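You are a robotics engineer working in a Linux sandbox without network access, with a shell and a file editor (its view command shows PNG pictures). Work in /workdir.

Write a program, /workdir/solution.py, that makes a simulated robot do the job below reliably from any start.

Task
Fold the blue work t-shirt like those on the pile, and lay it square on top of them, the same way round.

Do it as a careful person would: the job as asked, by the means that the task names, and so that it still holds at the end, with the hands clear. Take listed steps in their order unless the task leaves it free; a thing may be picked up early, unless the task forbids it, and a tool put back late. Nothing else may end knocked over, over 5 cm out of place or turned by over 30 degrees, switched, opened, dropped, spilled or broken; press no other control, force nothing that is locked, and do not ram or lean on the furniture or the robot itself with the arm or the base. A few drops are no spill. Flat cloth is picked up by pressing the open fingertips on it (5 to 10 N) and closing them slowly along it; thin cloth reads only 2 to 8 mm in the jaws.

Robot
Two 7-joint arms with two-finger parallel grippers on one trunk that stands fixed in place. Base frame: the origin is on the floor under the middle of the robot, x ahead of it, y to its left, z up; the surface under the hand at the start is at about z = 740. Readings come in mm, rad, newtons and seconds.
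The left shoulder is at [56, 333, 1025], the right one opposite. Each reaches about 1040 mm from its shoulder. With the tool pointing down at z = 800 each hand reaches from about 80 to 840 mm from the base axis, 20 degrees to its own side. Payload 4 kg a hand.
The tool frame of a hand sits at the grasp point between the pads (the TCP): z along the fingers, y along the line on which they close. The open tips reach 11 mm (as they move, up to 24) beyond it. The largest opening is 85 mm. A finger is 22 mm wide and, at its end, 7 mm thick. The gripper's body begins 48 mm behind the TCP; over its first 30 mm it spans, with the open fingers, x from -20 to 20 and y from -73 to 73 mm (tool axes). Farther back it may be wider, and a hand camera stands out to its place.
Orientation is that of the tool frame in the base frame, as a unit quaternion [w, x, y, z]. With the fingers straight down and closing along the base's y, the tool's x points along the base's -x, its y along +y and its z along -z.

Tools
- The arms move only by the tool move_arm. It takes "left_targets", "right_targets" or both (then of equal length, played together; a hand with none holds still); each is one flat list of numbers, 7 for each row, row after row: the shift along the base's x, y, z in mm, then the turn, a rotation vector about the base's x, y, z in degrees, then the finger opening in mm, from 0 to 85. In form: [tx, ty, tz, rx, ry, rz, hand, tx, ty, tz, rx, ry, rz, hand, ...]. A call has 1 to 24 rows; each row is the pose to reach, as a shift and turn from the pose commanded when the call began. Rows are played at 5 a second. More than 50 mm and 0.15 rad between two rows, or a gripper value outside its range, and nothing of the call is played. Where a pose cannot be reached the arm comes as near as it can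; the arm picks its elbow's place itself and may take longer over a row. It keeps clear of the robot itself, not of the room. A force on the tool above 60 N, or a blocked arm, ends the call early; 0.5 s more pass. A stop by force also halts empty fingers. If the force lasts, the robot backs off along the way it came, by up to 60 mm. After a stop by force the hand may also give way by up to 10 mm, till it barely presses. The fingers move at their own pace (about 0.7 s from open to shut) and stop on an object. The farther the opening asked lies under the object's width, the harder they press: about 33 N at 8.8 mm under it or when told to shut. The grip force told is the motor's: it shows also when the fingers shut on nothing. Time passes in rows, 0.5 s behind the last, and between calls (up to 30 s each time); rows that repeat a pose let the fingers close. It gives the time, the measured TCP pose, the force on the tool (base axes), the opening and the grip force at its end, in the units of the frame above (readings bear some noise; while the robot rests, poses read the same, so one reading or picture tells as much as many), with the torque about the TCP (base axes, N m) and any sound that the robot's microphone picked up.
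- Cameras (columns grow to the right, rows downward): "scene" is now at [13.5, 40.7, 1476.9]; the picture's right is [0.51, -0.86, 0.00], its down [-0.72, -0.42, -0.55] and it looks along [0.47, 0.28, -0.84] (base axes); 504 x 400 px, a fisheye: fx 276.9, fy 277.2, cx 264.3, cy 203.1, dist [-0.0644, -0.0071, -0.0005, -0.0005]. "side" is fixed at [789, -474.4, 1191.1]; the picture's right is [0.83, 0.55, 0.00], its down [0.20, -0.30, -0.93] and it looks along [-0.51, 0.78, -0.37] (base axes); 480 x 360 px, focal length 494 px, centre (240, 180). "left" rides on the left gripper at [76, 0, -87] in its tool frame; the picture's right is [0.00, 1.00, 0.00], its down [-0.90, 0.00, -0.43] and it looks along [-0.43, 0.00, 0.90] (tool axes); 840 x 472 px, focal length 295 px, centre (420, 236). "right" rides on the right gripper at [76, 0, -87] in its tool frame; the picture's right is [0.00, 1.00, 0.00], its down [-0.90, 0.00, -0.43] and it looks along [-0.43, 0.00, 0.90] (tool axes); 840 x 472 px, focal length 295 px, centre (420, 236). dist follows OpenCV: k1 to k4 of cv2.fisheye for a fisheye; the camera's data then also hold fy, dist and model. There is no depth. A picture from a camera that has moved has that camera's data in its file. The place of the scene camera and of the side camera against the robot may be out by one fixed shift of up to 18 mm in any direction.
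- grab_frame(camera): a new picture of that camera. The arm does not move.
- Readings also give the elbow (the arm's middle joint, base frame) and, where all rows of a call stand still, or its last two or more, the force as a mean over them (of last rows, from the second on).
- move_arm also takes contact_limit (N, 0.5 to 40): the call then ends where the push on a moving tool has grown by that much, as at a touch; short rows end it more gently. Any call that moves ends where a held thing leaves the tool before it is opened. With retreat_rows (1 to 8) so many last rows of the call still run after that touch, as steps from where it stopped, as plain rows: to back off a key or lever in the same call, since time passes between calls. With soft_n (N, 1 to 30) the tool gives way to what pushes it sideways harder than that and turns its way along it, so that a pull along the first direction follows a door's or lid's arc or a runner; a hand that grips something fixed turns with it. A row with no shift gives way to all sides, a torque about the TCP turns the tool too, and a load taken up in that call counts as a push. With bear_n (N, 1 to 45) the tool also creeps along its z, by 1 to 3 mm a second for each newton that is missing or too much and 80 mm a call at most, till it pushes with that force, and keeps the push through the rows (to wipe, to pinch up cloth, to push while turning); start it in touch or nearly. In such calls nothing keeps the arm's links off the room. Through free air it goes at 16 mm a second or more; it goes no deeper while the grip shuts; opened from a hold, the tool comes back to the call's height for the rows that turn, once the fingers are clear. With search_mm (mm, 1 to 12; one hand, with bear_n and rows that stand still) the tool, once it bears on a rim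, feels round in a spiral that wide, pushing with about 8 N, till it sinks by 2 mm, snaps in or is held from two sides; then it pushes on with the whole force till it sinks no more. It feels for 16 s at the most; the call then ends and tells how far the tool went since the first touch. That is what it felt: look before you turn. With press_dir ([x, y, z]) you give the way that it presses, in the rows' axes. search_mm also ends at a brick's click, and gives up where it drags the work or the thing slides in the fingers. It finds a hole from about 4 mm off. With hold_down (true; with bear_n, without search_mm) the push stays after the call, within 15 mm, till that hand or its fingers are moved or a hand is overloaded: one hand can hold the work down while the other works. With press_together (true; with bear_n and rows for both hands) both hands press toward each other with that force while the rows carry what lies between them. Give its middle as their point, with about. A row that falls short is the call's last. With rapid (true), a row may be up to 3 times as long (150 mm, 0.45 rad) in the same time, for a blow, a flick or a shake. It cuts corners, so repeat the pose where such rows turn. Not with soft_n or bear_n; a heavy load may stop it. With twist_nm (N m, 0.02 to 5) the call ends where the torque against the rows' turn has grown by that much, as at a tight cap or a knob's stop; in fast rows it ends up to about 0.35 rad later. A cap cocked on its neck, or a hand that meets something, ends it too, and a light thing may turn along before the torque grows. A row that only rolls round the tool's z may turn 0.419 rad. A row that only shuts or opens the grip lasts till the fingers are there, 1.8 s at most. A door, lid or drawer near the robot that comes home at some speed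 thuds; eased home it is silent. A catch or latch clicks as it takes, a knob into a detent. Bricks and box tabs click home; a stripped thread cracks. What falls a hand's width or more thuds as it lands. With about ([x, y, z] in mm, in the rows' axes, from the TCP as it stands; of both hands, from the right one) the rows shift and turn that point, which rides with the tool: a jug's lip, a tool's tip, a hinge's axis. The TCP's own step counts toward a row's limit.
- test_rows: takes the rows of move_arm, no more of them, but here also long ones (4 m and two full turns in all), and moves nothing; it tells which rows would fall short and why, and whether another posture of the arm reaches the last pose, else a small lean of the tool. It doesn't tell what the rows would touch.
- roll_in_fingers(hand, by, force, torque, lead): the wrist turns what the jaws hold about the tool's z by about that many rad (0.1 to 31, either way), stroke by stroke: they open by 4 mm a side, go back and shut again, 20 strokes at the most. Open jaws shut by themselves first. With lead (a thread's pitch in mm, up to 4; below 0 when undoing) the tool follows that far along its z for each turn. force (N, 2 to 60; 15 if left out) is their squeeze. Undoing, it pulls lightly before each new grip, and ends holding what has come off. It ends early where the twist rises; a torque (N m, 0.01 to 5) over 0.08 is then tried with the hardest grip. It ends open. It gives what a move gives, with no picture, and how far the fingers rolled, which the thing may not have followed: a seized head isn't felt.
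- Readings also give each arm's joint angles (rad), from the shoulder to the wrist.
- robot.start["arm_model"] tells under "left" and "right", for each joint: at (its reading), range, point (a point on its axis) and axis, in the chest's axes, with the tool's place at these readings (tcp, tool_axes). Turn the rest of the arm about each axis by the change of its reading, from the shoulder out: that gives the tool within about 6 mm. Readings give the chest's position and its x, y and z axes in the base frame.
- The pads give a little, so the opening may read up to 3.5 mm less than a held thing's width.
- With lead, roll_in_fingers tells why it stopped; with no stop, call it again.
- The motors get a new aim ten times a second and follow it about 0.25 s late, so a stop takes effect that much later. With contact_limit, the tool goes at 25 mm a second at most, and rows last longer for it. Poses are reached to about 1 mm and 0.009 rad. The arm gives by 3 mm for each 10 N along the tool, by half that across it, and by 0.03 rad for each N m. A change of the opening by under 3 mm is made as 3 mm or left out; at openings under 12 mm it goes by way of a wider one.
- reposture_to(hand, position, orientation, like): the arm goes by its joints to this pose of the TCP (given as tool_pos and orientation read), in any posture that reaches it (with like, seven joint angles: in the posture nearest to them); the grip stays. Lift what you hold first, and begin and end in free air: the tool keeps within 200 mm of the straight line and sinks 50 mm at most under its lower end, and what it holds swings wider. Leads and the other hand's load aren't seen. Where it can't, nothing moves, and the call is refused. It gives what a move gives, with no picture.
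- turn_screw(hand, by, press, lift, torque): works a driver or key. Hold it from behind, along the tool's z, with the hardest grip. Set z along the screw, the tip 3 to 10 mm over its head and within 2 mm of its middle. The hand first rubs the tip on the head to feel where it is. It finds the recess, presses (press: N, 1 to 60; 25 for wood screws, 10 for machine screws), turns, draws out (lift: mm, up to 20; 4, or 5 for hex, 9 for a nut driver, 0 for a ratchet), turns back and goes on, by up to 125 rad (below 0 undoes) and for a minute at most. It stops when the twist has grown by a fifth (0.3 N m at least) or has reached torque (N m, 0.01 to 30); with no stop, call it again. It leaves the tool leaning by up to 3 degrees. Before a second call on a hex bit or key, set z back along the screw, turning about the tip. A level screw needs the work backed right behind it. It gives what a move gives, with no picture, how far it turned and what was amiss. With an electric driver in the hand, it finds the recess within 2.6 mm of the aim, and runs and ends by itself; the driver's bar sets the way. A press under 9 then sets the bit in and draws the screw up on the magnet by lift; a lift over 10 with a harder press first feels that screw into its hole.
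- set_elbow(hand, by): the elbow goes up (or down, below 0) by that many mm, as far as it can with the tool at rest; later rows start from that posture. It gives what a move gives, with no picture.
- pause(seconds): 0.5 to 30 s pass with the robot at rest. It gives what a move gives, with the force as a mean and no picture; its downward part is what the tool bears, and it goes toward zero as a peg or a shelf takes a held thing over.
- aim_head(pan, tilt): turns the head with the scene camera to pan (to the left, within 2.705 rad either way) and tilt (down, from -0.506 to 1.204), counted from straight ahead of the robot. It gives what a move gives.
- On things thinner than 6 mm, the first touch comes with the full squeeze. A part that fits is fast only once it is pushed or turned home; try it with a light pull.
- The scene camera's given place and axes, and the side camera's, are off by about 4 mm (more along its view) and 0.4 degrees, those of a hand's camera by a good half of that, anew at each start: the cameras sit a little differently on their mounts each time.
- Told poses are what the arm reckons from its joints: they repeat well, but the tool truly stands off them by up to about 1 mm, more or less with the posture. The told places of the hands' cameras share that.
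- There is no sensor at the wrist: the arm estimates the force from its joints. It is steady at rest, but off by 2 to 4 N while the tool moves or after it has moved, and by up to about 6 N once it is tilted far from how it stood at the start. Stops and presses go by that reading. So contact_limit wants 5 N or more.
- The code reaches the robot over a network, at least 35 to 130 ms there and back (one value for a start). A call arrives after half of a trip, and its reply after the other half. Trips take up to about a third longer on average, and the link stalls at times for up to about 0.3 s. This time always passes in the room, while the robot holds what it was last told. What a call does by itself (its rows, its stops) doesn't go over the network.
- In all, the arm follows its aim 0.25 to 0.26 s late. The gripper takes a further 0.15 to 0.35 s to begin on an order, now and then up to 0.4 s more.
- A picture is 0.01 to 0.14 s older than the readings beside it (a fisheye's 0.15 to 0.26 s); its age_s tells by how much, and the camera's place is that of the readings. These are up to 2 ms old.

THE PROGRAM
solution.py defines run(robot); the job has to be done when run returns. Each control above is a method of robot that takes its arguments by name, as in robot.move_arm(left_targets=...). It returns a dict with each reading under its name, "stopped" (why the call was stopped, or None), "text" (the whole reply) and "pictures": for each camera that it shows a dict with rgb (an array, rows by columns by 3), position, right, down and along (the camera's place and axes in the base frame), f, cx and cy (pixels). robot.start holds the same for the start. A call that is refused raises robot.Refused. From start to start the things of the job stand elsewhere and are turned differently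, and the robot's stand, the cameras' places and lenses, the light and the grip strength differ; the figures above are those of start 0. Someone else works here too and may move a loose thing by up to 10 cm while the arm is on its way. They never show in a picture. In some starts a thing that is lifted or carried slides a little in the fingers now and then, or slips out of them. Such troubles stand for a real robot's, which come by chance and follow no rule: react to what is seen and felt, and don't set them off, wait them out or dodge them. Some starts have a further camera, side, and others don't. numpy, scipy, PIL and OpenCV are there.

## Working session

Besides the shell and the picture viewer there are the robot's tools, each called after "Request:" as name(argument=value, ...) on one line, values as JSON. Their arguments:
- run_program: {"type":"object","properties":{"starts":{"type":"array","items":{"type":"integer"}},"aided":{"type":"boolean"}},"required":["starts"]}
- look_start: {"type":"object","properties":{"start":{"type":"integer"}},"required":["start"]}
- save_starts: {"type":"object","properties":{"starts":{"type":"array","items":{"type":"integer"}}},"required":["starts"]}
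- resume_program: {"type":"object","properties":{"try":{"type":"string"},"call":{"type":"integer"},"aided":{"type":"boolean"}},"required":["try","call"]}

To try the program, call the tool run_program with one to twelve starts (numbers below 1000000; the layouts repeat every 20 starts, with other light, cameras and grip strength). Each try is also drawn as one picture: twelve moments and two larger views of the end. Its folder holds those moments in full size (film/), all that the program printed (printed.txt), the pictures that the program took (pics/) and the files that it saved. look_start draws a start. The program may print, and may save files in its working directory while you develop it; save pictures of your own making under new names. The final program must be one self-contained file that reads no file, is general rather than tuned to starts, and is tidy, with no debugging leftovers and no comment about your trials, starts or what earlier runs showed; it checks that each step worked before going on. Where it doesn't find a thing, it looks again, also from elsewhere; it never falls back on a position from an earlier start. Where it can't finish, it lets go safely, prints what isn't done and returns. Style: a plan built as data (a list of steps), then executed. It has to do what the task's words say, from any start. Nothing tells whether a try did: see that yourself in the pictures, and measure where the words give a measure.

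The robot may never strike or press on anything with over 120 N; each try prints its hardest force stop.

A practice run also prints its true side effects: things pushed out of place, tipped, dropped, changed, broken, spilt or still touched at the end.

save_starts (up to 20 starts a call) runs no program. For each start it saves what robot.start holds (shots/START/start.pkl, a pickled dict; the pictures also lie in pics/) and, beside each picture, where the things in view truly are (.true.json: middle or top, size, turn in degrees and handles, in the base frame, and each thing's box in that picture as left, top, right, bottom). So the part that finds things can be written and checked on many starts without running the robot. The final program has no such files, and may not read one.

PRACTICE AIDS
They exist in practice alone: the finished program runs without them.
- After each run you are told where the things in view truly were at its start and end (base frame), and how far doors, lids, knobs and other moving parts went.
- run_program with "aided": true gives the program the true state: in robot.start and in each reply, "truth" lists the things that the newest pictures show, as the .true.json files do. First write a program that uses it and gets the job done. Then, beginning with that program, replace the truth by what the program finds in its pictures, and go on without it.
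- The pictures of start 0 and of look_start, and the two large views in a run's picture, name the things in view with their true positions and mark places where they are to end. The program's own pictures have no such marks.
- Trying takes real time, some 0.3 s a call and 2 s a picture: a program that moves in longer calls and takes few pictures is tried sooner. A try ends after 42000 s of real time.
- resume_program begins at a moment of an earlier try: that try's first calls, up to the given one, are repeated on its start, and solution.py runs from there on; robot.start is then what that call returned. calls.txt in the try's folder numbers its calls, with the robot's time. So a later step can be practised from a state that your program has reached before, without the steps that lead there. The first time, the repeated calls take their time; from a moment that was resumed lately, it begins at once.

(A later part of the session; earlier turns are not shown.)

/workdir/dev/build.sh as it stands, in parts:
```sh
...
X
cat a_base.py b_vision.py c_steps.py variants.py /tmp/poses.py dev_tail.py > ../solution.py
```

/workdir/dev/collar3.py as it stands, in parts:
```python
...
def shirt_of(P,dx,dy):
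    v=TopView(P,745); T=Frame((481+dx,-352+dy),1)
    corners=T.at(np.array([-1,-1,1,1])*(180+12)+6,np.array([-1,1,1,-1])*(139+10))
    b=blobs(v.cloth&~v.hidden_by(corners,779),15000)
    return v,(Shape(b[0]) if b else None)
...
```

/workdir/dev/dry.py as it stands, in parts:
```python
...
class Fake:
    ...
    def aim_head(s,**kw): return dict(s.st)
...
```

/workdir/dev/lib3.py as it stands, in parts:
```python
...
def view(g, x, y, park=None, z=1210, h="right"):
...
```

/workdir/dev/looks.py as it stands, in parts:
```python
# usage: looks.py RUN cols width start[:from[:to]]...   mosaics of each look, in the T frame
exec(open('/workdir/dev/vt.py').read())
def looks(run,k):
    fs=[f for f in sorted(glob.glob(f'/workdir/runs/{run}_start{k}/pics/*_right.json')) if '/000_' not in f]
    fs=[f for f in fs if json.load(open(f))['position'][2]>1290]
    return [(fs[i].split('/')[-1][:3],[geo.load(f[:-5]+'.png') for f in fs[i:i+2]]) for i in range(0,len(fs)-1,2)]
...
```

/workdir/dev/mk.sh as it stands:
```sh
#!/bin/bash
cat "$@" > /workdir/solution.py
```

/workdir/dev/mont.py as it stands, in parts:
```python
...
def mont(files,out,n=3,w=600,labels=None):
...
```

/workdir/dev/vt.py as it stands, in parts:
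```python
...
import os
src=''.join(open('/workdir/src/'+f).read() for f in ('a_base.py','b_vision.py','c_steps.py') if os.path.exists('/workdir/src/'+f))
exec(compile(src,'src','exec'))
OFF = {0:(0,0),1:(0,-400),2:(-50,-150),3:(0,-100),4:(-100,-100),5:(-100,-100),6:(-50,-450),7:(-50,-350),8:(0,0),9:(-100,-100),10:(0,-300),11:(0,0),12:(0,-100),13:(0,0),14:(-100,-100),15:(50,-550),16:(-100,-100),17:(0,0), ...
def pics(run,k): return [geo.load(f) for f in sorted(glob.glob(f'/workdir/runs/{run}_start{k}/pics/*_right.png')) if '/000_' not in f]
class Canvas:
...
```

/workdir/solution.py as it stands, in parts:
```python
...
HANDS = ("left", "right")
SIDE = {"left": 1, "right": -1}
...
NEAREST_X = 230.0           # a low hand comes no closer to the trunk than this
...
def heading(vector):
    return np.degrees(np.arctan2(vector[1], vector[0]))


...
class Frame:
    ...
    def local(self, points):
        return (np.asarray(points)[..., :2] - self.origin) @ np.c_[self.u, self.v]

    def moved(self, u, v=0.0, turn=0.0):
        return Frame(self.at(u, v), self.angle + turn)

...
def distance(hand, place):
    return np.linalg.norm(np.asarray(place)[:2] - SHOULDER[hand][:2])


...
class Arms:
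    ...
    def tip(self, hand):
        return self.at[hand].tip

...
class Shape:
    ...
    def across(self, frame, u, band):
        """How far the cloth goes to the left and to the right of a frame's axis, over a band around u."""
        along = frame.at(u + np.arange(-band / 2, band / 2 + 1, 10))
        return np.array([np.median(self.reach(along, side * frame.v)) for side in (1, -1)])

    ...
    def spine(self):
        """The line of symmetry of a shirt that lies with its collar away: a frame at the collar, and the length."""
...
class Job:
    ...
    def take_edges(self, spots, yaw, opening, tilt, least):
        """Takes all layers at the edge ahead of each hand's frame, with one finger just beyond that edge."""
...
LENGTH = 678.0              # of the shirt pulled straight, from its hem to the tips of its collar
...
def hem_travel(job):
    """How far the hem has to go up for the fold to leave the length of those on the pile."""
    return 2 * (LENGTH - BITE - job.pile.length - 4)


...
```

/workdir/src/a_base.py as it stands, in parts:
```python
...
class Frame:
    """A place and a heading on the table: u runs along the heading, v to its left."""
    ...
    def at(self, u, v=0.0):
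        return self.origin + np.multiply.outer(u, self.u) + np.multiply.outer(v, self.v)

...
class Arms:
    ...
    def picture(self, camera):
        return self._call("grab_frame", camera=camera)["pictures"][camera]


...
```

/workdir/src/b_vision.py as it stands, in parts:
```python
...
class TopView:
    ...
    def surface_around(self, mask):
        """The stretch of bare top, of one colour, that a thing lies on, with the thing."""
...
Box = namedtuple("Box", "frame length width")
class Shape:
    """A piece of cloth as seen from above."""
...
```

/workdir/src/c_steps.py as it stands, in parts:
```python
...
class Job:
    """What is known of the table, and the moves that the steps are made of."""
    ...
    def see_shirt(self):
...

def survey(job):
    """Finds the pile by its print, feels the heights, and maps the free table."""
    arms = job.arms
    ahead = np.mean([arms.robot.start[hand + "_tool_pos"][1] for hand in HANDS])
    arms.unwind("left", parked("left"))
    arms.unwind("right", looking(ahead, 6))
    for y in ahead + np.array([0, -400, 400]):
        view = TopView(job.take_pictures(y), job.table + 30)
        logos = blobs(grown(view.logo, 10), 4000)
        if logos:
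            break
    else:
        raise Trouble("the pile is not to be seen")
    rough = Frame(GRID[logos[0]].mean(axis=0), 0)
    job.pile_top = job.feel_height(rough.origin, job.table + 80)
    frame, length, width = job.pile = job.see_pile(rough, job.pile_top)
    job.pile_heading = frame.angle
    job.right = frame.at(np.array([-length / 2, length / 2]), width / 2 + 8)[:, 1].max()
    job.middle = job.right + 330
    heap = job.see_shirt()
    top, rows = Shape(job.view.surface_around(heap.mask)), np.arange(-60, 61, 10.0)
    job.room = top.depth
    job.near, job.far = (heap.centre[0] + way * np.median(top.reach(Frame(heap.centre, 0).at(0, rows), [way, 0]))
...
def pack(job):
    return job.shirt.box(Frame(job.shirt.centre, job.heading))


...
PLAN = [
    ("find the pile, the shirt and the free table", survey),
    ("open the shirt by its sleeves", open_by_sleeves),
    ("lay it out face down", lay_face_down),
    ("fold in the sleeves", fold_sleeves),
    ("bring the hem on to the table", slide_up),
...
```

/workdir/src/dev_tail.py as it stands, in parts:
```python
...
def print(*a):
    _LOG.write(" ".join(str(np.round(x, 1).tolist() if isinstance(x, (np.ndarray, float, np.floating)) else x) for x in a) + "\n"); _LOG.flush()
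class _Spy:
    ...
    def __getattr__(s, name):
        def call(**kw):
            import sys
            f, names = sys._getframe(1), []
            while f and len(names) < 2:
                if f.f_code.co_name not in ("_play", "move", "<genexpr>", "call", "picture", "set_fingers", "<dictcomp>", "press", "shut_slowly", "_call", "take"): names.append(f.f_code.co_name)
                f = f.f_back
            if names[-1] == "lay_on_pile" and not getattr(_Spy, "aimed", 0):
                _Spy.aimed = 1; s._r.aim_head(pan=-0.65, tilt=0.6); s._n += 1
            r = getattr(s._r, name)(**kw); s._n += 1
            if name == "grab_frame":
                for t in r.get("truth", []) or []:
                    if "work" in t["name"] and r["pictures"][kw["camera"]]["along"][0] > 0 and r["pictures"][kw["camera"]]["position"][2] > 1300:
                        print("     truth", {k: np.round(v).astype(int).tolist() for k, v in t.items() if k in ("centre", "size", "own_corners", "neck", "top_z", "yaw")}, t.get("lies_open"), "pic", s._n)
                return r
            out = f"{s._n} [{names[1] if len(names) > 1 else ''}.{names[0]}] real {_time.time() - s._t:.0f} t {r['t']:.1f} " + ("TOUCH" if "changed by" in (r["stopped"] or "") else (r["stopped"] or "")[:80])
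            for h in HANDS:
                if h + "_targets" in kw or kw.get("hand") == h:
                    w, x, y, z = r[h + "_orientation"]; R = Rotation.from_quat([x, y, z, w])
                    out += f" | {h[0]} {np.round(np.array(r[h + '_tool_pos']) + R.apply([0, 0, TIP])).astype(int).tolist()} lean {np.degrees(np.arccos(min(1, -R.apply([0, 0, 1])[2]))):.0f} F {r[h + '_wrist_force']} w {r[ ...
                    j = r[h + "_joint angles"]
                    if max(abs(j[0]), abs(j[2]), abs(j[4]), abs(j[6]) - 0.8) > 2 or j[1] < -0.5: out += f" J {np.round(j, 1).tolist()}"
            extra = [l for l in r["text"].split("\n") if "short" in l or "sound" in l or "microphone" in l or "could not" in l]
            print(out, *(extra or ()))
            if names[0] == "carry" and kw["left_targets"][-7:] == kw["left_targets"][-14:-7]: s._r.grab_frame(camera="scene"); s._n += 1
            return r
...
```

```bash
cd /workdir && cat dev/mk.sh dev/build.sh dev/lg.sh; cat > dev/res.py <<'EOF'
# usage: res.py start first_step last_step [extra code file]  -> solution.py for resume_program
import sys
exec(open('/workdir/dev/vt.py').read().split("def pics")[0].split("exec(compile")[1].split("\n",1)[1])
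k,first,last=int(sys.argv[1]),sys.argv[2],sys.argv[3]; dx,dy=OFF[k%20]
src=''.join(open('/workdir/src/'+f).read() for f in ('a_base.py','b_vision.py','c_steps.py'))
extra=open(sys.argv[4]).read() if len(sys.argv)>4 else ''
src+=f'''
def survey(job):
    job.table, job.pile_top = 741.0, 778.0
    job.pile = Box(Frame(({481+dx}, {-351+dy}), 0.5), 357.0, 275.0)
    job.near, job.far, job.left, job.right = {299+dx}, {990+dx}, {460+dy}, {-203+dy}
    job.middle, job.open_x = (job.left + job.right) / 2, job.near + 400
    job.arms.at["right"] = job.arms.at["right"]._replace(yaw=0)
    job.see_shirt()
    job.room = Shape(job.view.surface_around(job.shirt.mask)).depth
{extra}
_names = [s.__name__ for _, s in PLAN]
PLAN[:] = [("setup", survey)] + [(n, globals()[s.__name__]) for n, s in PLAN[_names.index("{first}"):_names.index("{last}") + 1]]
if "lay_on_pile" not in [s.__name__ for _, s in PLAN]: PLAN.append(("end", lambda job: None)); lay_on_pile = PLAN[-1][1]
VARIANTS, _POSES = {{}}, {{}}
'''+open('/workdir/src/dev_tail.py').read()
open('/workdir/solution.py','w').write(src)
EOF
cat > /tmp/x0.py <<'EOF'
_carry, _fo = Job.carry, Job.fold_over
def snap(job):
    for c in ("left", "right", "scene"): job.arms.picture(c)
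def carry(self, *a, **k):
    snap(self); _carry(self, *a, **k); snap(self)
def fold_over(self, targets, height=20, **leaving):
    mv = self.arms.move
    def move(ways, **k):
        self.arms.move = mv
        mv({h: w[:2] for h, w in ways.items()}, **k); snap(self)
        mv({h: w[2:] for h, w in ways.items()}, **k); snap(self)
    self.arms.move = move
    _fo(self, targets, height, **leaving)
Job.carry, Job.fold_over = carry, fold_over
_fh = fold_in_half
def fold_in_half(job):
    job.arms.robot.aim_head(pan=-0.55, tilt=0.9)
    _fh(job)
    print("pack", pack(job).length, pack(job).width)
EOF
sed -i 's/            r = getattr(s._r, name)(\*\*kw); s._n += 1/            r = getattr(s._r, name)(**kw); s._n += 1\n            if name == "aim_head": return r/' src/dev_tail.py
python3 dev/res.py 150 fold_in_half fold_in_half /tmp/x0.py && python3 -m py_compile solution.py
```

```text
#!/bin/bash
cat "$@" > /workdir/solution.py
#!/bin/bash
cd /workdir/src
python3 - > /tmp/poses.py <<'X'
import pickle
exec(open('variants.py').read())
print('_POSES =', {k: [float(x) for h in ('left', 'right') for x in pickle.load(open(f'../shots/{k}/start.pkl', 'rb'))[h + '_tool_pos']] for k in VARIANTS})
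X
cat a_base.py b_vision.py c_steps.py variants.py /tmp/poses.py dev_tail.py > ../solution.py
#!/bin/bash
r=$1; shift
for k in "$@"; do echo "== $k"; sed -E 's/real [0-9]+ //; s/F \[[^]]*\] //g' /workdir/runs/${r}_start$k/log.txt | grep -vE "take_pictures|\.release\]|set_down\] " | sed -E "s/'own_corners'/oc/; s/'//g" | cut -c1-230; done
```

Request:
resume_program(try="035_start150", call=116, aided=true)

```text
start 150: the program ran to its end; ended at 247 s after 5 calls; force stops 0; side effects: none; picture: runs/036_start150/film.png
truly, at the start (base frame, mm): blue work t-shirt middle [554.0, -187.0, 777.0], its own corners (two of the hem, then the upper outer ends) [[448.0, -188.0, 742.0], [561.0, -154.0, 742.0], [511.0, -48.0, 741.0], [489.0, -222.0, 741.0]], the middle of its top edge [692.0, -131.0, 742.0], 14% lying open; folded blue t-shirt middle [481.0, -652.0, 769.0], turned -89.0 degrees; folded blue t-shirt middle [498.0, -647.0, 749.0], turned -91.0 degrees; red towel middle [483.0, 297.0, 767.0], its own corners [[453.0, 318.0, 745.0], [409.0, 195.0, 745.0], [559.0, 253.0, 768.0], [577.0, 414.0, 741.0]], 25% lying open; steel tray middle [447.0, 287.0, 752.0], turned -90.0 degrees; planet gear middle [452.0, -856.0, 762.0], turned -90.0 degrees; brush pot middle [636.0, 195.0, 765.0], turned -90.0 degrees
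truly, at the end (base frame, mm): blue work t-shirt middle [703.0, -266.0, 755.0], its own corners (two of the hem, then the upper outer ends) [[823.0, -359.0, 775.0], [883.0, -220.0, 751.0], [748.0, -203.0, 754.0], [752.0, -285.0, 756.0]], the middle of its top edge [859.0, -279.0, 742.0], 25% lying open
```

```bash
cd /workdir; cat runs/036_start150/log.txt | cut -c1-250; sed -n 110,140p runs/035_start150/calls.txt | tr '\n' ';'; grep -c . runs/035_start150/calls.txt; head -40 runs/035_start150/calls.txt | tr '\n' ';'
```

```text
variant None None
step: setup
1 [see_shirt.take_pictures] real 2 t 242.9  | l [390, 606, 1101] lean 0 F [0.1, 0.2, -0.9] w 34.0 g 0.0 | r [356, -231, 1201] lean 6 F [-0.2, 0.7, -0.9] w 85.2 g 0.1
3 [see_shirt.take_pictures] real 3 t 245.0  | r [476, -231, 1237] lean 28 F [-0.8, -0.8, 0.2] w 85.2 g 0.1
     truth {'centre': [703, -266, 755], 'top_z': 794, 'own_corners': [[823, -359, 775], [883, -220, 751], [748, -203, 754], [752, -285, 756]], 'neck': [859, -279, 742]} 0.2 pic 4
step: fold it in half
pack 338.0 275.0
step: end
done
110 230.5 s move_arm;111 231.7 s move_arm;112 233.8 s move_arm;113 239.2 s move_arm;114 239.2 s grab_frame;115 240.4 s move_arm;116 240.4 s grab_frame;117 246.6 s move_arm;118 247.5 s move_arm;119 247.6 s grab_frame;120 247.7 s grab_frame;121 249.0 s move_arm;122 250.2 s move_arm;123 254.3 s move_arm;124 256.1 s move_arm;125 260.6 s move_arm;126 260.7 s grab_frame;127 262.6 s move_arm;128 262.6 s grab_frame;129 267.5 s move_arm;130 267.5 s grab_frame;131 267.7 s grab_frame;132 268.9 s move_arm;133 270.1 s move_arm;134 274.4 s move_arm;135 275.4 s move_arm;136 279.8 s move_arm;137 279.8 s grab_frame;138 281.1 s move_arm;139 281.2 s grab_frame;140 285.2 s move_arm;186
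1 5.5 s reposture_to;2 12.5 s reposture_to;3 13.4 s move_arm;4 13.5 s grab_frame;5 14.7 s move_arm;6 14.8 s grab_frame;7 19.0 s move_arm;8 22.6 s move_arm;9 23.7 s move_arm;10 26.5 s move_arm;11 26.5 s grab_frame;12 27.7 s move_arm;13 27.7 s grab_frame;14 31.1 s move_arm;15 31.2 s grab_frame;16 32.5 s move_arm;17 32.5 s grab_frame;18 36.7 s move_arm;19 38.7 s move_arm;20 39.9 s move_arm;21 43.0 s move_arm;22 43.1 s grab_frame;23 44.4 s move_arm;24 44.4 s grab_frame;25 49.8 s move_arm;26 49.9 s grab_frame;27 50.0 s grab_frame;28 51.3 s move_arm;29 52.5 s move_arm;30 60.4 s move_arm;31 61.5 s move_arm;32 65.9 s move_arm;33 70.4 s move_arm;34 71.7 s move_arm;35 73.2 s move_arm;36 79.4 s move_arm;37 80.7 s move_arm;38 80.8 s grab_frame;39 82.7 s move_arm;40 82.7 s grab_frame;
```

Request:
resume_program(try="035_start150", call=101, aided=true)

```text
start 150: the program ran to its end; ended at 249 s after 32 calls; force stops 0; side effects: none; picture: runs/037_start150/film.png
truly, at the start (base frame, mm): blue work t-shirt middle [554.0, -187.0, 777.0], its own corners (two of the hem, then the upper outer ends) [[448.0, -188.0, 742.0], [561.0, -154.0, 742.0], [511.0, -48.0, 741.0], [489.0, -222.0, 741.0]], the middle of its top edge [692.0, -131.0, 742.0], 14% lying open; folded blue t-shirt middle [481.0, -652.0, 769.0], turned -89.0 degrees; folded blue t-shirt middle [498.0, -647.0, 749.0], turned -91.0 degrees; red towel middle [483.0, 297.0, 767.0], its own corners [[453.0, 318.0, 745.0], [409.0, 195.0, 745.0], [559.0, 253.0, 768.0], [577.0, 414.0, 741.0]], 25% lying open; steel tray middle [447.0, 287.0, 752.0], turned -90.0 degrees; planet gear middle [452.0, -856.0, 762.0], turned -90.0 degrees; brush pot middle [636.0, 195.0, 765.0], turned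 -90.0 degrees
truly, at the end (base frame, mm): blue work t-shirt middle [700.0, -268.0, 754.0], its own corners (two of the hem, then the upper outer ends) [[842.0, -379.0, 759.0], [872.0, -229.0, 749.0], [753.0, -204.0, 755.0], [757.0, -287.0, 759.0]], the middle of its top edge [865.0, -283.0, 742.0], 26% lying open
```

```bash
cd /workdir; cat runs/037_start150/log.txt | cut -c1-250; ls runs/037_start150/pics | grep png | tr '\n' ' '; cat dev/mont.py
```

```text
variant None None
step: setup
1 [see_shirt.take_pictures] real 2 t 212.4  | l [388, 607, 1100] lean 0 F [0.2, 0.5, -1.1] w 33.6 g 0.0 | r [355, -231, 1199] lean 6 F [-0.2, 0.0, -0.9] w 85.2 g 0.1
3 [see_shirt.take_pictures] real 4 t 214.4  | r [476, -231, 1237] lean 28 F [-0.9, -1.8, 0.6] w 85.2 g 0.1
     truth {'centre': [664, -266, 750], 'top_z': 784, 'own_corners': [[308, -335, 750], [320, -191, 758], [839, -199, 762], [853, -290, 766]], 'neck': [964, -281, 742]} 0.5 pic 4
step: fold it in half
6 [take_edges.set_down] real 9 t 221.3  | l [347, -153, 860] lean 0 F [-0.1, -0.4, -0.5] w 52.4 g 0.0 | r [330, -340, 860] lean 1 F [-0.6, 0.8, -0.6] w 51.2 g 0.1
9 [take_edges.set_down] real 16 t 223.6  | l [346, -153, 751] lean 5 F [0.7, 1.7, 0.2] w 52.4 g 0.1 | r [330, -341, 754] lean 18 F [0.3, -1.8, -0.6] w 51.2 g 0.0
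10 [take_edges.set_down] real 27 t 224.8  | l [347, -154, 742] lean 5 F [-0.3, 1.2, 2.1] w 52.4 g 0.1 | r [331, -341, 746] lean 18 F [-0.7, -2.8, -0.7] w 51.6 g 0.3
11 [fold_in_half.take_edges] real 90 t 229.2  | l [349, -155, 745] lean 5 F [2.0, 2.4, 6.3] w 4.4 g 40.2 | r [331, -340, 748] lean 18 F [-0.8, -1.8, 5.6] w 6.4 g 29.4
     truth {'centre': [657, -266, 750], 'top_z': 784, 'own_corners': [[329, -339, 752], [322, -183, 762], [834, -200, 762], [844, -290, 766]], 'neck': [958, -285, 742]} 0.5 pic 14
15 [carry.carry] real 117 t 231.1  | l [243, -148, 750] lean 10 F [1.6, 0.5, 0.4] w 4.0 g 40.1 | r [235, -336, 752] lean 22 F [-0.6, -0.2, -2.6] w 6.0 g 28.2
     truth {'centre': [555, -260, 749], 'top_z': 784, 'own_corners': [[235, -336, 756], [220, -174, 770], [733, -196, 762], [742, -286, 766]], 'neck': [857, -282, 742]} 0.5 pic 18
19 [fold_over.fold_over] real 153 t 234.3  | l [529, -163, 983] lean 7 F [-1.0, 0.1, -1.3] w 4.0 g 40.1 | r [521, -351, 986] lean 1 F [-0.4, 0.0, -2.0] w 6.0 g 27.6
     truth {'centre': [614, -263, 795], 'top_z': 1011, 'own_corners': [[520, -350, 989], [506, -194, 1002], [733, -196, 762], [742, -286, 766]], 'neck': [857, -282, 742]} 0.3 pic 22
23 [fold_over.fold_over] real 200 t 237.7  | l [816, -178, 765] lean 39 F [-2.6, -2.8, -0.8] w 4.0 g 40.2 | r [808, -366, 768] lean 9 F [-0.3, 0.4, -0.3] w 5.6 g 27.5
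     truth {'centre': [698, -268, 755], 'top_z': 793, 'own_corners': [[806, -365, 771], [790, -203, 792], [751, -203, 753], [758, -286, 758]], 'neck': [863, -279, 742]} 0.3 pic 26
27 [fold_over.release] real 220 t 239.2  | l [816, -178, 766] lean 40 F [-2.1, -2.3, 0.6] w 34.0 g 0.2 | r [808, -366, 768] lean 9 F [-0.2, 0.0, 0.0] w 33.6 g 0.2
28 [fold_over.release] real 240 t 241.4  | l [838, -179, 886] lean 45 F [-1.4, -2.4, 0.2] w 34.0 g 0.1 | r [830, -367, 888] lean 17 F [-0.9, -0.2, -0.1] w 33.6 g 0.1
29 [see_shirt.take_pictures] real 243 t 247.5  | l [388, 607, 1095] lean 1 F [1.5, 1.0, -1.0] w 34.0 g 0.0 | r [354, -232, 1197] lean 6 F [-1.3, -0.7, -2.3] w 85.2 g 0.1
31 [see_shirt.take_pictures] real 244 t 248.7  | r [476, -231, 1234] lean 28 F [-1.0, 0.1, -0.6] w 85.2 g 0.0
     truth {'centre': [700, -268, 754], 'top_z': 791, 'own_corners': [[842, -379, 759], [872, -229, 749], [753, -204, 755], [757, -287, 759]], 'neck': [865, -283, 742]} 0.3 pic 32
pack 345.0 276.0
step: end
done
127_right.png 130_right.png 132_right.png 135_left.png 136_right.png 141_left.png 142_right.png 143_scene.png 145_left.png 146_right.png 147_scene.png 149_left.png 150_right.png 151_scene.png 153_left.png 154_right.png 155_scene.png 159_right.png 161_right.png import sys,cv2,numpy as np,glob,os
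def mont(files,out,n=3,w=600,labels=None):
    ims=[]
    for i,f in enumerate(files):
        im=cv2.imread(f) if isinstance(f,str) else f
        im=cv2.resize(im,(w,int(im.shape[0]*w/im.shape[1])),interpolation=cv2.INTER_AREA if im.shape[1]>w else cv2.INTER_CUBIC)
        lab=labels[i] if labels else (('/'.join(f.split('/')[-3::2])) if isinstance(f,str) else str(i))
        cv2.putText(im,lab,(4,16),0,0.5,(0,0,0),3);cv2.putText(im,lab,(4,16),0,0.5,(0,255,255),1)
        ims.append(im)
    rows=[]
    for k in range(0,len(ims),n):
        r=ims[k:k+n];h=max(i.shape[0] for i in r)
        r=[np.pad(i,((0,h-i.shape[0]),(0,0),(0,0))) for i in r]
        while len(r)<n: r.append(r[0]*0)
        rows.append(np.hstack(r))
    cv2.imwrite(out,np.vstack(rows))
if __name__=='__main__':
    mont(sys.argv[3:],'/workdir/v/m.png',int(sys.argv[1]),int(sys.argv[2]))
```

```bash
cd /workdir; python3 - <<'EOF'
import sys; sys.path.insert(0,'dev')
from mont import mont
import cv2
d='runs/037_start150/pics/'
ims=[];lab=[]
for a,b,c in (('141','142','143'),('145','146','147'),('149','150','151'),('153','154','155')):
    ims+= [cv2.imread(d+a+'_left.png')[100:472,120:720],cv2.imread(d+b+'_right.png')[100:472,120:720],cv2.imread(d+c+'_scene.png')[70:310,110:400]]; lab+=[a,b,c]
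mont(ims,'v/m.png',3,600,lab)
EOF
```

```text
(no output)
```

View /workdir/v/m.png

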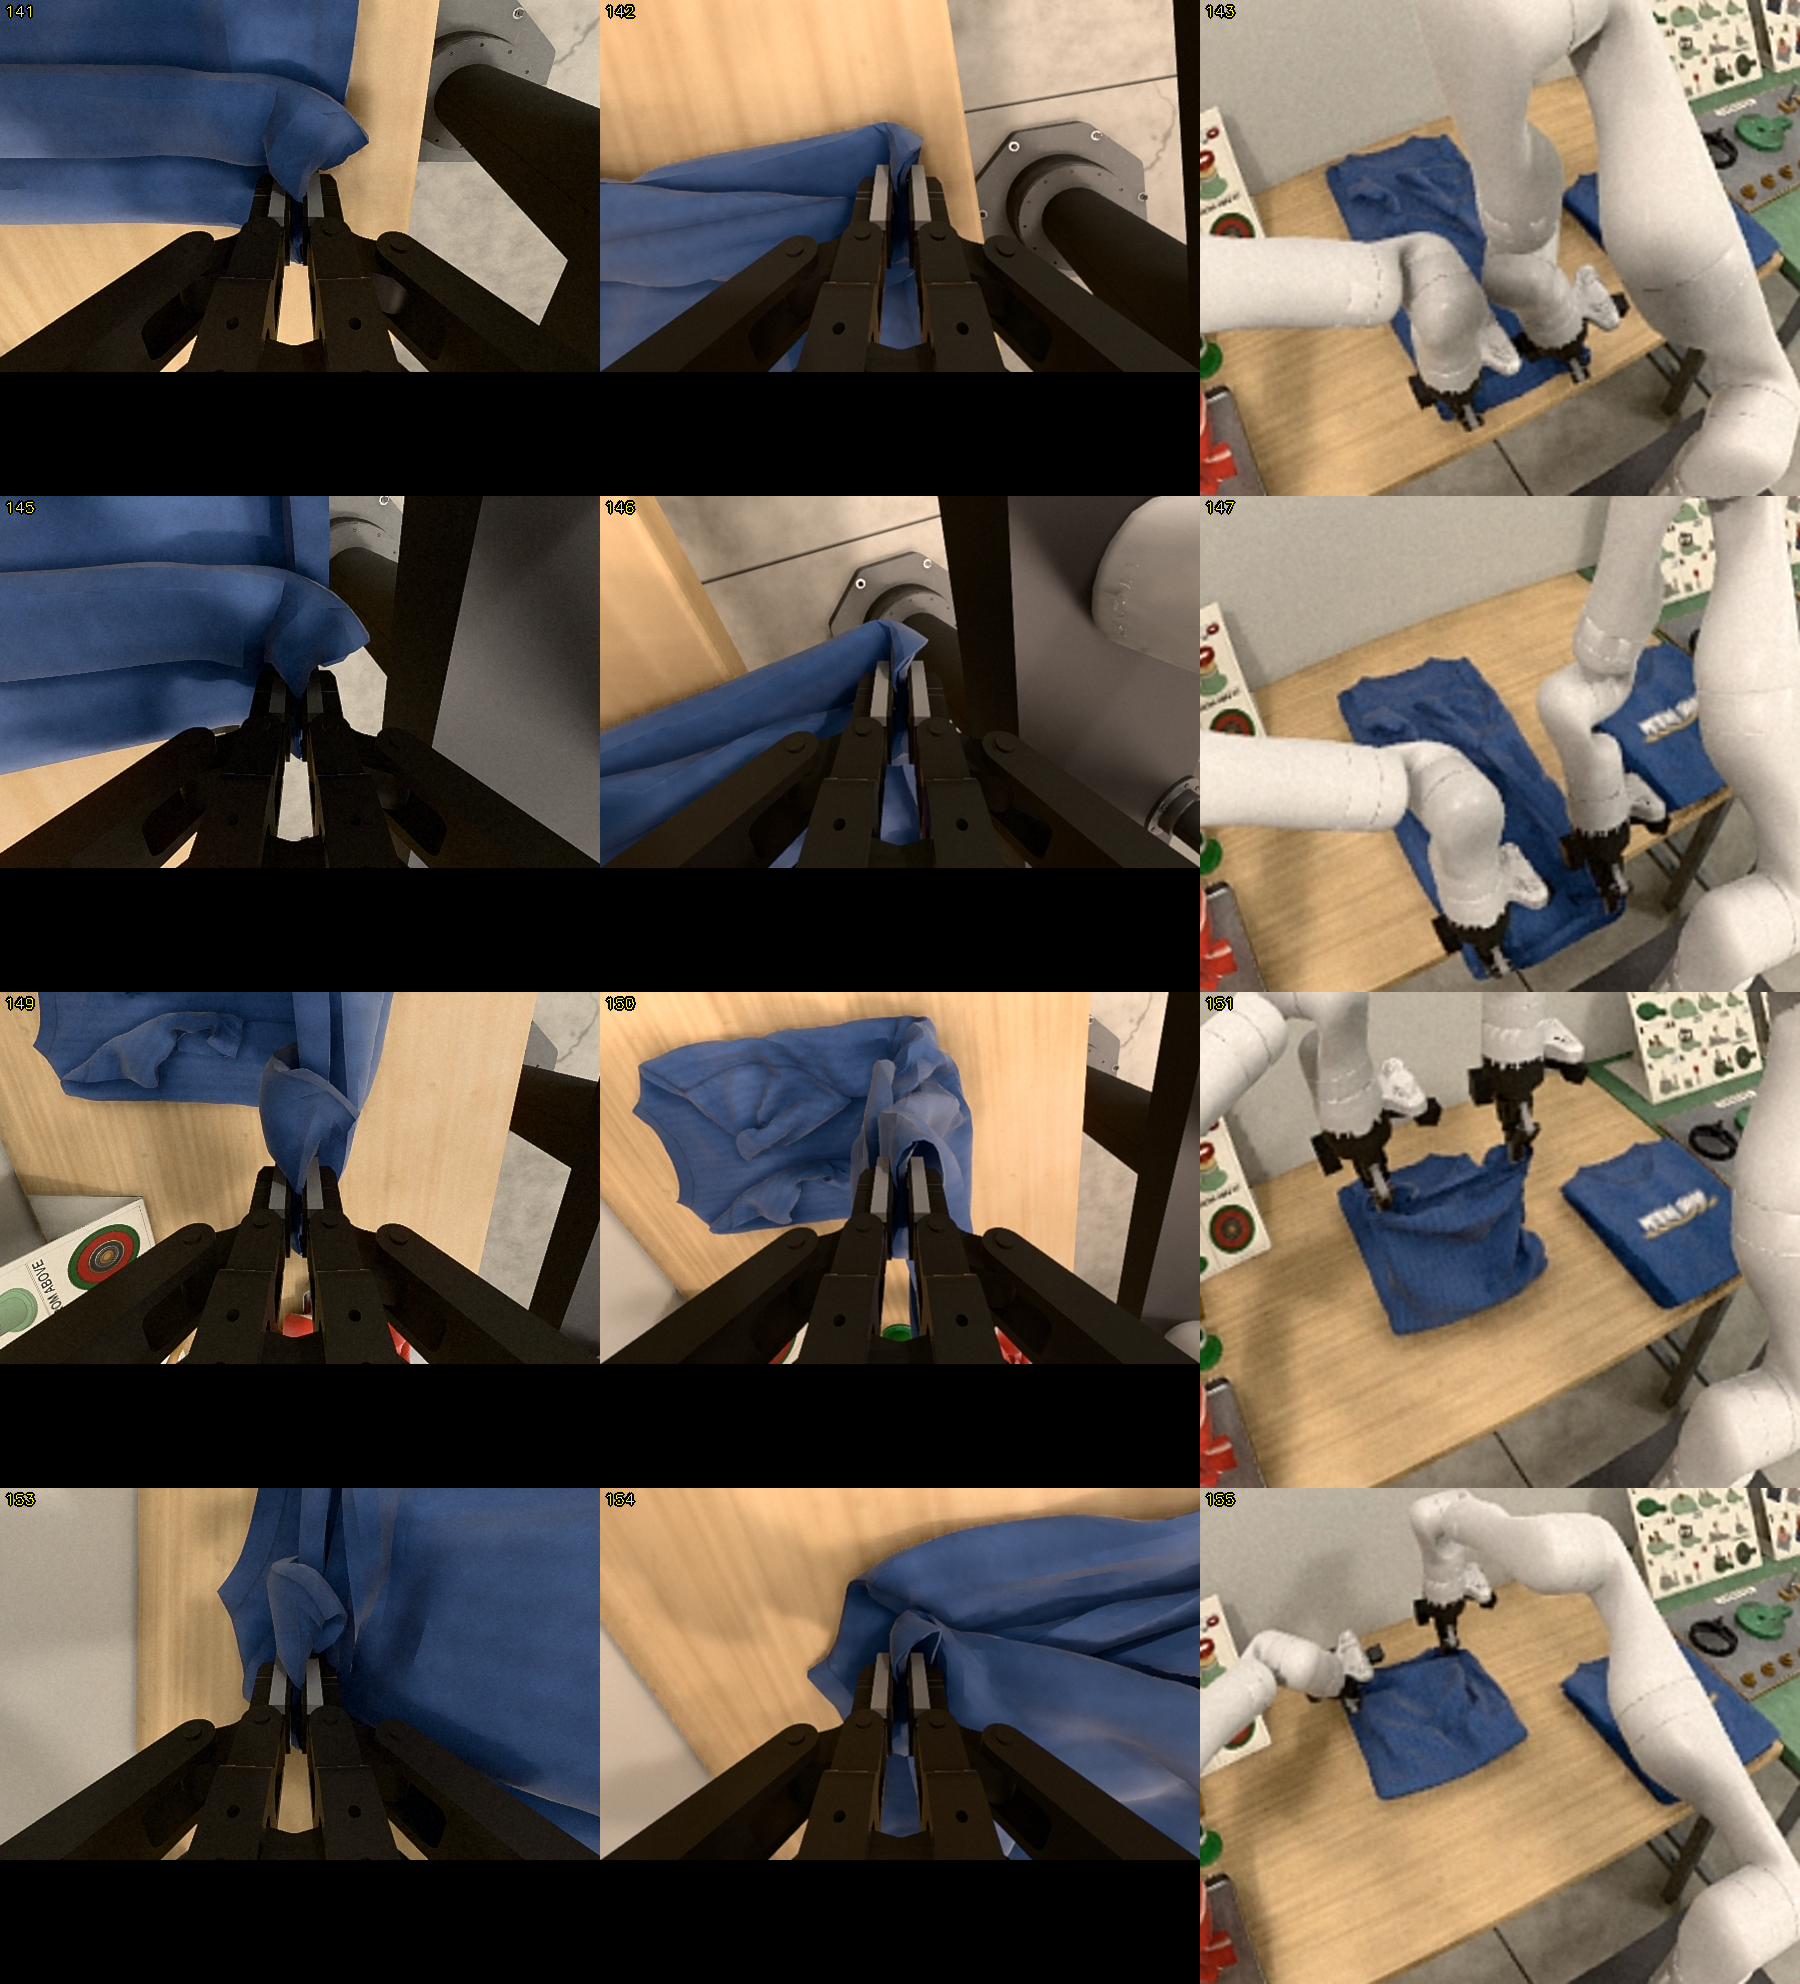

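```bash
cd /workdir && cat > /tmp/snap.py <<'EOF'
_carry, _fo = Job.carry, Job.fold_over
def snap(job, cams=("left", "right", "scene")):
    for c in cams: job.arms.picture(c)
def fold_over(self, targets, height=20, **leaving):
    mv = self.arms.move
    def move(ways, **k):
        self.arms.move = mv
        mv({h: w[:2] for h, w in ways.items()}, **k); snap(self)
        mv({h: w[2:] for h, w in ways.items()}, **k); snap(self)
    self.arms.move = move
    _fo(self, targets, height, **leaving)
Job.fold_over = fold_over
EOF
cat /tmp/snap.py - > /tmp/x1.py <<'EOF'
def fold_in_half(job):
    job.arms.robot.aim_head(pan=-0.55, tilt=0.9)
    arms, (frame, length) = job.arms, job.shirt.spine()
    sides = {u: job.shirt.across(frame, u, 40) for u in (-100, 50 - length)}
    chest, hem = (frame.at(u, (left - right) / 2) for u, (left, right) in sides.items())
    frame = Frame(chest, heading(chest - hem)).moved(100)
    job.heading = frame.angle
    job.take_edges({hand: frame.moved(33 - length, side * 50, turn=side * 90) for hand, side in SIDE.items()},
                   frame.angle, 48, tilt=5, least=3)
    snap(job)
    (held, left), (other, right) = (frame.local(arms.tip(hand)) for hand in HANDS)
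    held, half = (held + other) / 2, (left - right) / 2 - 4
    print("length", length, "held", held + length, "half", half)
    travel = hem_travel(job)
    nearest = (NEAREST_X - frame.at(0, np.array([-half, half]))[:, 0].min()) / frame.u[0]
    farthest = next(u for u in np.arange(0, -500, -5.0) if distance("left", frame.at(u, half)) < 1005)
    taut = max(min(held - 100, farthest - travel), nearest)
    job.carry([(frame.moved(taut), job.table + 14)], half, step=28)
    slack = max(np.clip(LENGTH - length, 0, 35) - (held - taut), 0)
    end = min(taut + travel - slack, farthest)
    job.fold_over({hand: frame.at(end, side * half) for hand, side in SIDE.items()}, height=30,
                  brush=22 * frame.u, aside=22 * frame.u)
    job.see_shirt()
    print("pack", pack(job).length, pack(job).width)
EOF
cat > dev/half.py <<'EOF'
# usage: half.py RUN_k : close-ups and the last look of a resumed try
exec(open('/workdir/dev/collar3.py').read().split("if __name__=='__main__':\n  ims")[0])
ims=[];lab=[]
for a in sys.argv[1:]:
    r,k=a.split('_'); k=int(k); dx,dy=OFF[k%20]; d=f'/workdir/runs/{r}_start{k}/pics/'
    for f in sorted(glob.glob(d+'*_scene.png')):
        n=int(f.split('/')[-1][:3])
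        if n==0: continue
        ims.append(cv2.imread(f)[70:310,110:400]); lab.append(f'{a}:{n}')
    name,P=looks(r,k)[-1]; v,s=shirt_of(P,dx,dy); x,y=s.centre
    ims.append(Canvas(v.rgb,x-215,x+215,y-260,y+260,0.8,0.7).im); lab.append(a+':'+name)
mont(ims,'/workdir/v/m.png',4,480,lab)
EOF
python3 dev/res.py 150 fold_in_half fold_in_half /tmp/x1.py && python3 -m py_compile solution.py
```

```text
(no output)
```

Request:
resume_program(try="035_start150", call=101, aided=true)

```text
start 150: the program ran to its end; ended at 250 s after 30 calls; force stops 0; side effects: none; picture: runs/038_start150/film.png
truly, at the start (base frame, mm): blue work t-shirt middle [554.0, -187.0, 777.0], its own corners (two of the hem, then the upper outer ends) [[448.0, -188.0, 742.0], [561.0, -154.0, 742.0], [511.0, -48.0, 741.0], [489.0, -222.0, 741.0]], the middle of its top edge [692.0, -131.0, 742.0], 14% lying open; folded blue t-shirt middle [481.0, -652.0, 769.0], turned -89.0 degrees; folded blue t-shirt middle [498.0, -647.0, 749.0], turned -91.0 degrees; red towel middle [483.0, 297.0, 767.0], its own corners [[453.0, 318.0, 745.0], [409.0, 195.0, 745.0], [559.0, 253.0, 768.0], [577.0, 414.0, 741.0]], 25% lying open; steel tray middle [447.0, 287.0, 752.0], turned -90.0 degrees; planet gear middle [452.0, -856.0, 762.0], turned -90.0 degrees; brush pot middle [636.0, 195.0, 765.0], turned -90.0 degrees
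truly, at the end (base frame, mm): blue work t-shirt middle [746.0, -276.0, 756.0], its own corners (two of the hem, then the upper outer ends) [[799.0, -344.0, 787.0], [820.0, -211.0, 790.0], [774.0, -214.0, 754.0], [776.0, -299.0, 754.0]], the middle of its top edge [883.0, -290.0, 742.0], 23% lying open
```

```bash
cd /workdir; ls runs | tail -1; cat runs/038_start150/log.txt | cut -c1-250 | tail -24; python3 dev/half.py 038_150
```

```text
038_start150
1 [see_shirt.take_pictures] real 1 t 212.4  | l [388, 607, 1099] lean 0 F [0.2, 0.6, -0.9] w 33.6 g 0.0 | r [355, -231, 1199] lean 6 F [-0.2, 0.4, -1.3] w 85.2 g 0.0
3 [see_shirt.take_pictures] real 3 t 213.7  | r [476, -231, 1237] lean 28 F [-1.2, -0.7, 1.3] w 85.2 g 0.0
     truth {'centre': [664, -266, 750], 'top_z': 784, 'own_corners': [[308, -335, 750], [320, -191, 758], [839, -199, 762], [853, -290, 766]], 'neck': [964, -281, 742]} 0.5 pic 4
step: fold it in half
6 [take_edges.set_down] real 7 t 220.7  | l [369, -140, 860] lean 0 F [0.8, -0.4, -0.5] w 48.8 g 0.0 | r [360, -358, 860] lean 0 F [-0.2, 0.8, -1.1] w 47.2 g 0.0
9 [take_edges.set_down] real 14 t 222.5  | l [370, -139, 751] lean 5 F [-0.1, -0.6, -0.9] w 48.8 g 0.0 | r [360, -358, 751] lean 5 F [-1.1, 0.6, 0.1] w 47.2 g 0.2
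10 [take_edges.set_down] real 24 t 223.7  | l [370, -140, 742] lean 5 F [-0.1, 0.7, 1.7] w 48.8 g 0.4 | r [360, -358, 744] lean 5 F [-1.1, 0.0, 1.2] w 47.2 g 0.3
11 [fold_in_half.take_edges] real 107 t 231.6  | l [370, -143, 746] lean 6 F [0.5, -2.9, 7.0] w 4.4 g 10.7 | r [361, -357, 746] lean 5 F [0.4, 1.8, 7.2] w 3.6 g 40.1
12 [fold_in_half.take_edges] real 119 t 232.8  | l [370, -140, 749] lean 5 F [0.5, -1.3, -1.3] w 4.4 g 8.8
     truth {'centre': [665, -266, 750], 'top_z': 784, 'own_corners': [[307, -344, 752], [326, -172, 755], [839, -199, 762], [853, -290, 766]], 'neck': [964, -281, 742]} 0.5 pic 15
length 660.0 held 33.5 half 103.1
16 [fold_in_half.carry] real 137 t 234.3  | l [271, -139, 749] lean 6 F [0.6, 0.4, -0.9] w 4.0 g 9.1 | r [260, -349, 753] lean 17 F [0.1, 0.5, -1.5] w 3.6 g 40.2
17 [fold_over.fold_over] real 167 t 237.2  | l [558, -152, 983] lean 9 F [-0.8, -1.8, -1.7] w 4.0 g 8.4 | r [546, -363, 986] lean 0 F [0.0, -0.1, -1.5] w 3.6 g 40.0
     truth {'centre': [645, -270, 807], 'top_z': 1009, 'own_corners': [[490, -354, 982], [512, -186, 971], [749, -205, 762], [759, -294, 766]], 'neck': [873, -291, 742]} 0.3 pic 20
21 [fold_over.fold_over] real 208 t 240.6  | l [844, -168, 769] lean 44 F [-2.7, -3.0, -1.4] w 4.0 g 8.4 | r [834, -377, 770] lean 13 F [-1.4, 0.3, 0.3] w 3.6 g 39.8
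     truth {'centre': [745, -276, 755], 'top_z': 792, 'own_corners': [[777, -368, 772], [803, -197, 777], [774, -213, 754], [777, -300, 753]], 'neck': [883, -291, 742]} 0.2 pic 24
25 [fold_over.release] real 226 t 241.9  | l [844, -167, 765] lean 44 F [-1.6, -1.6, -0.7] w 34.0 g 0.1 | r [833, -377, 768] lean 13 F [-1.1, -1.1, 0.3] w 34.4 g 0.1
26 [fold_over.release] real 243 t 243.6  | l [866, -168, 885] lean 49 F [-2.5, -3.5, -1.4] w 34.0 g 0.0 | r [855, -379, 889] lean 21 F [-2.0, -1.0, -0.9] w 34.4 g 0.0
27 [see_shirt.take_pictures] real 247 t 249.0  | l [389, 610, 1094] lean 0 F [0.8, -0.6, -2.1] w 34.0 g 0.0 | r [353, -233, 1197] lean 6 F [-0.8, 0.1, -0.6] w 85.2 g 0.0
29 [see_shirt.take_pictures] real 248 t 250.3  | r [475, -233, 1234] lean 28 F [-0.9, -0.7, -0.8] w 85.2 g 0.1
     truth {'centre': [746, -276, 756], 'top_z': 803, 'own_corners': [[799, -344, 787], [820, -211, 790], [774, -214, 754], [776, -299, 754]], 'neck': [883, -290, 742]} 0.2 pic 30
pack 296.0 285.0
step: end
done
```

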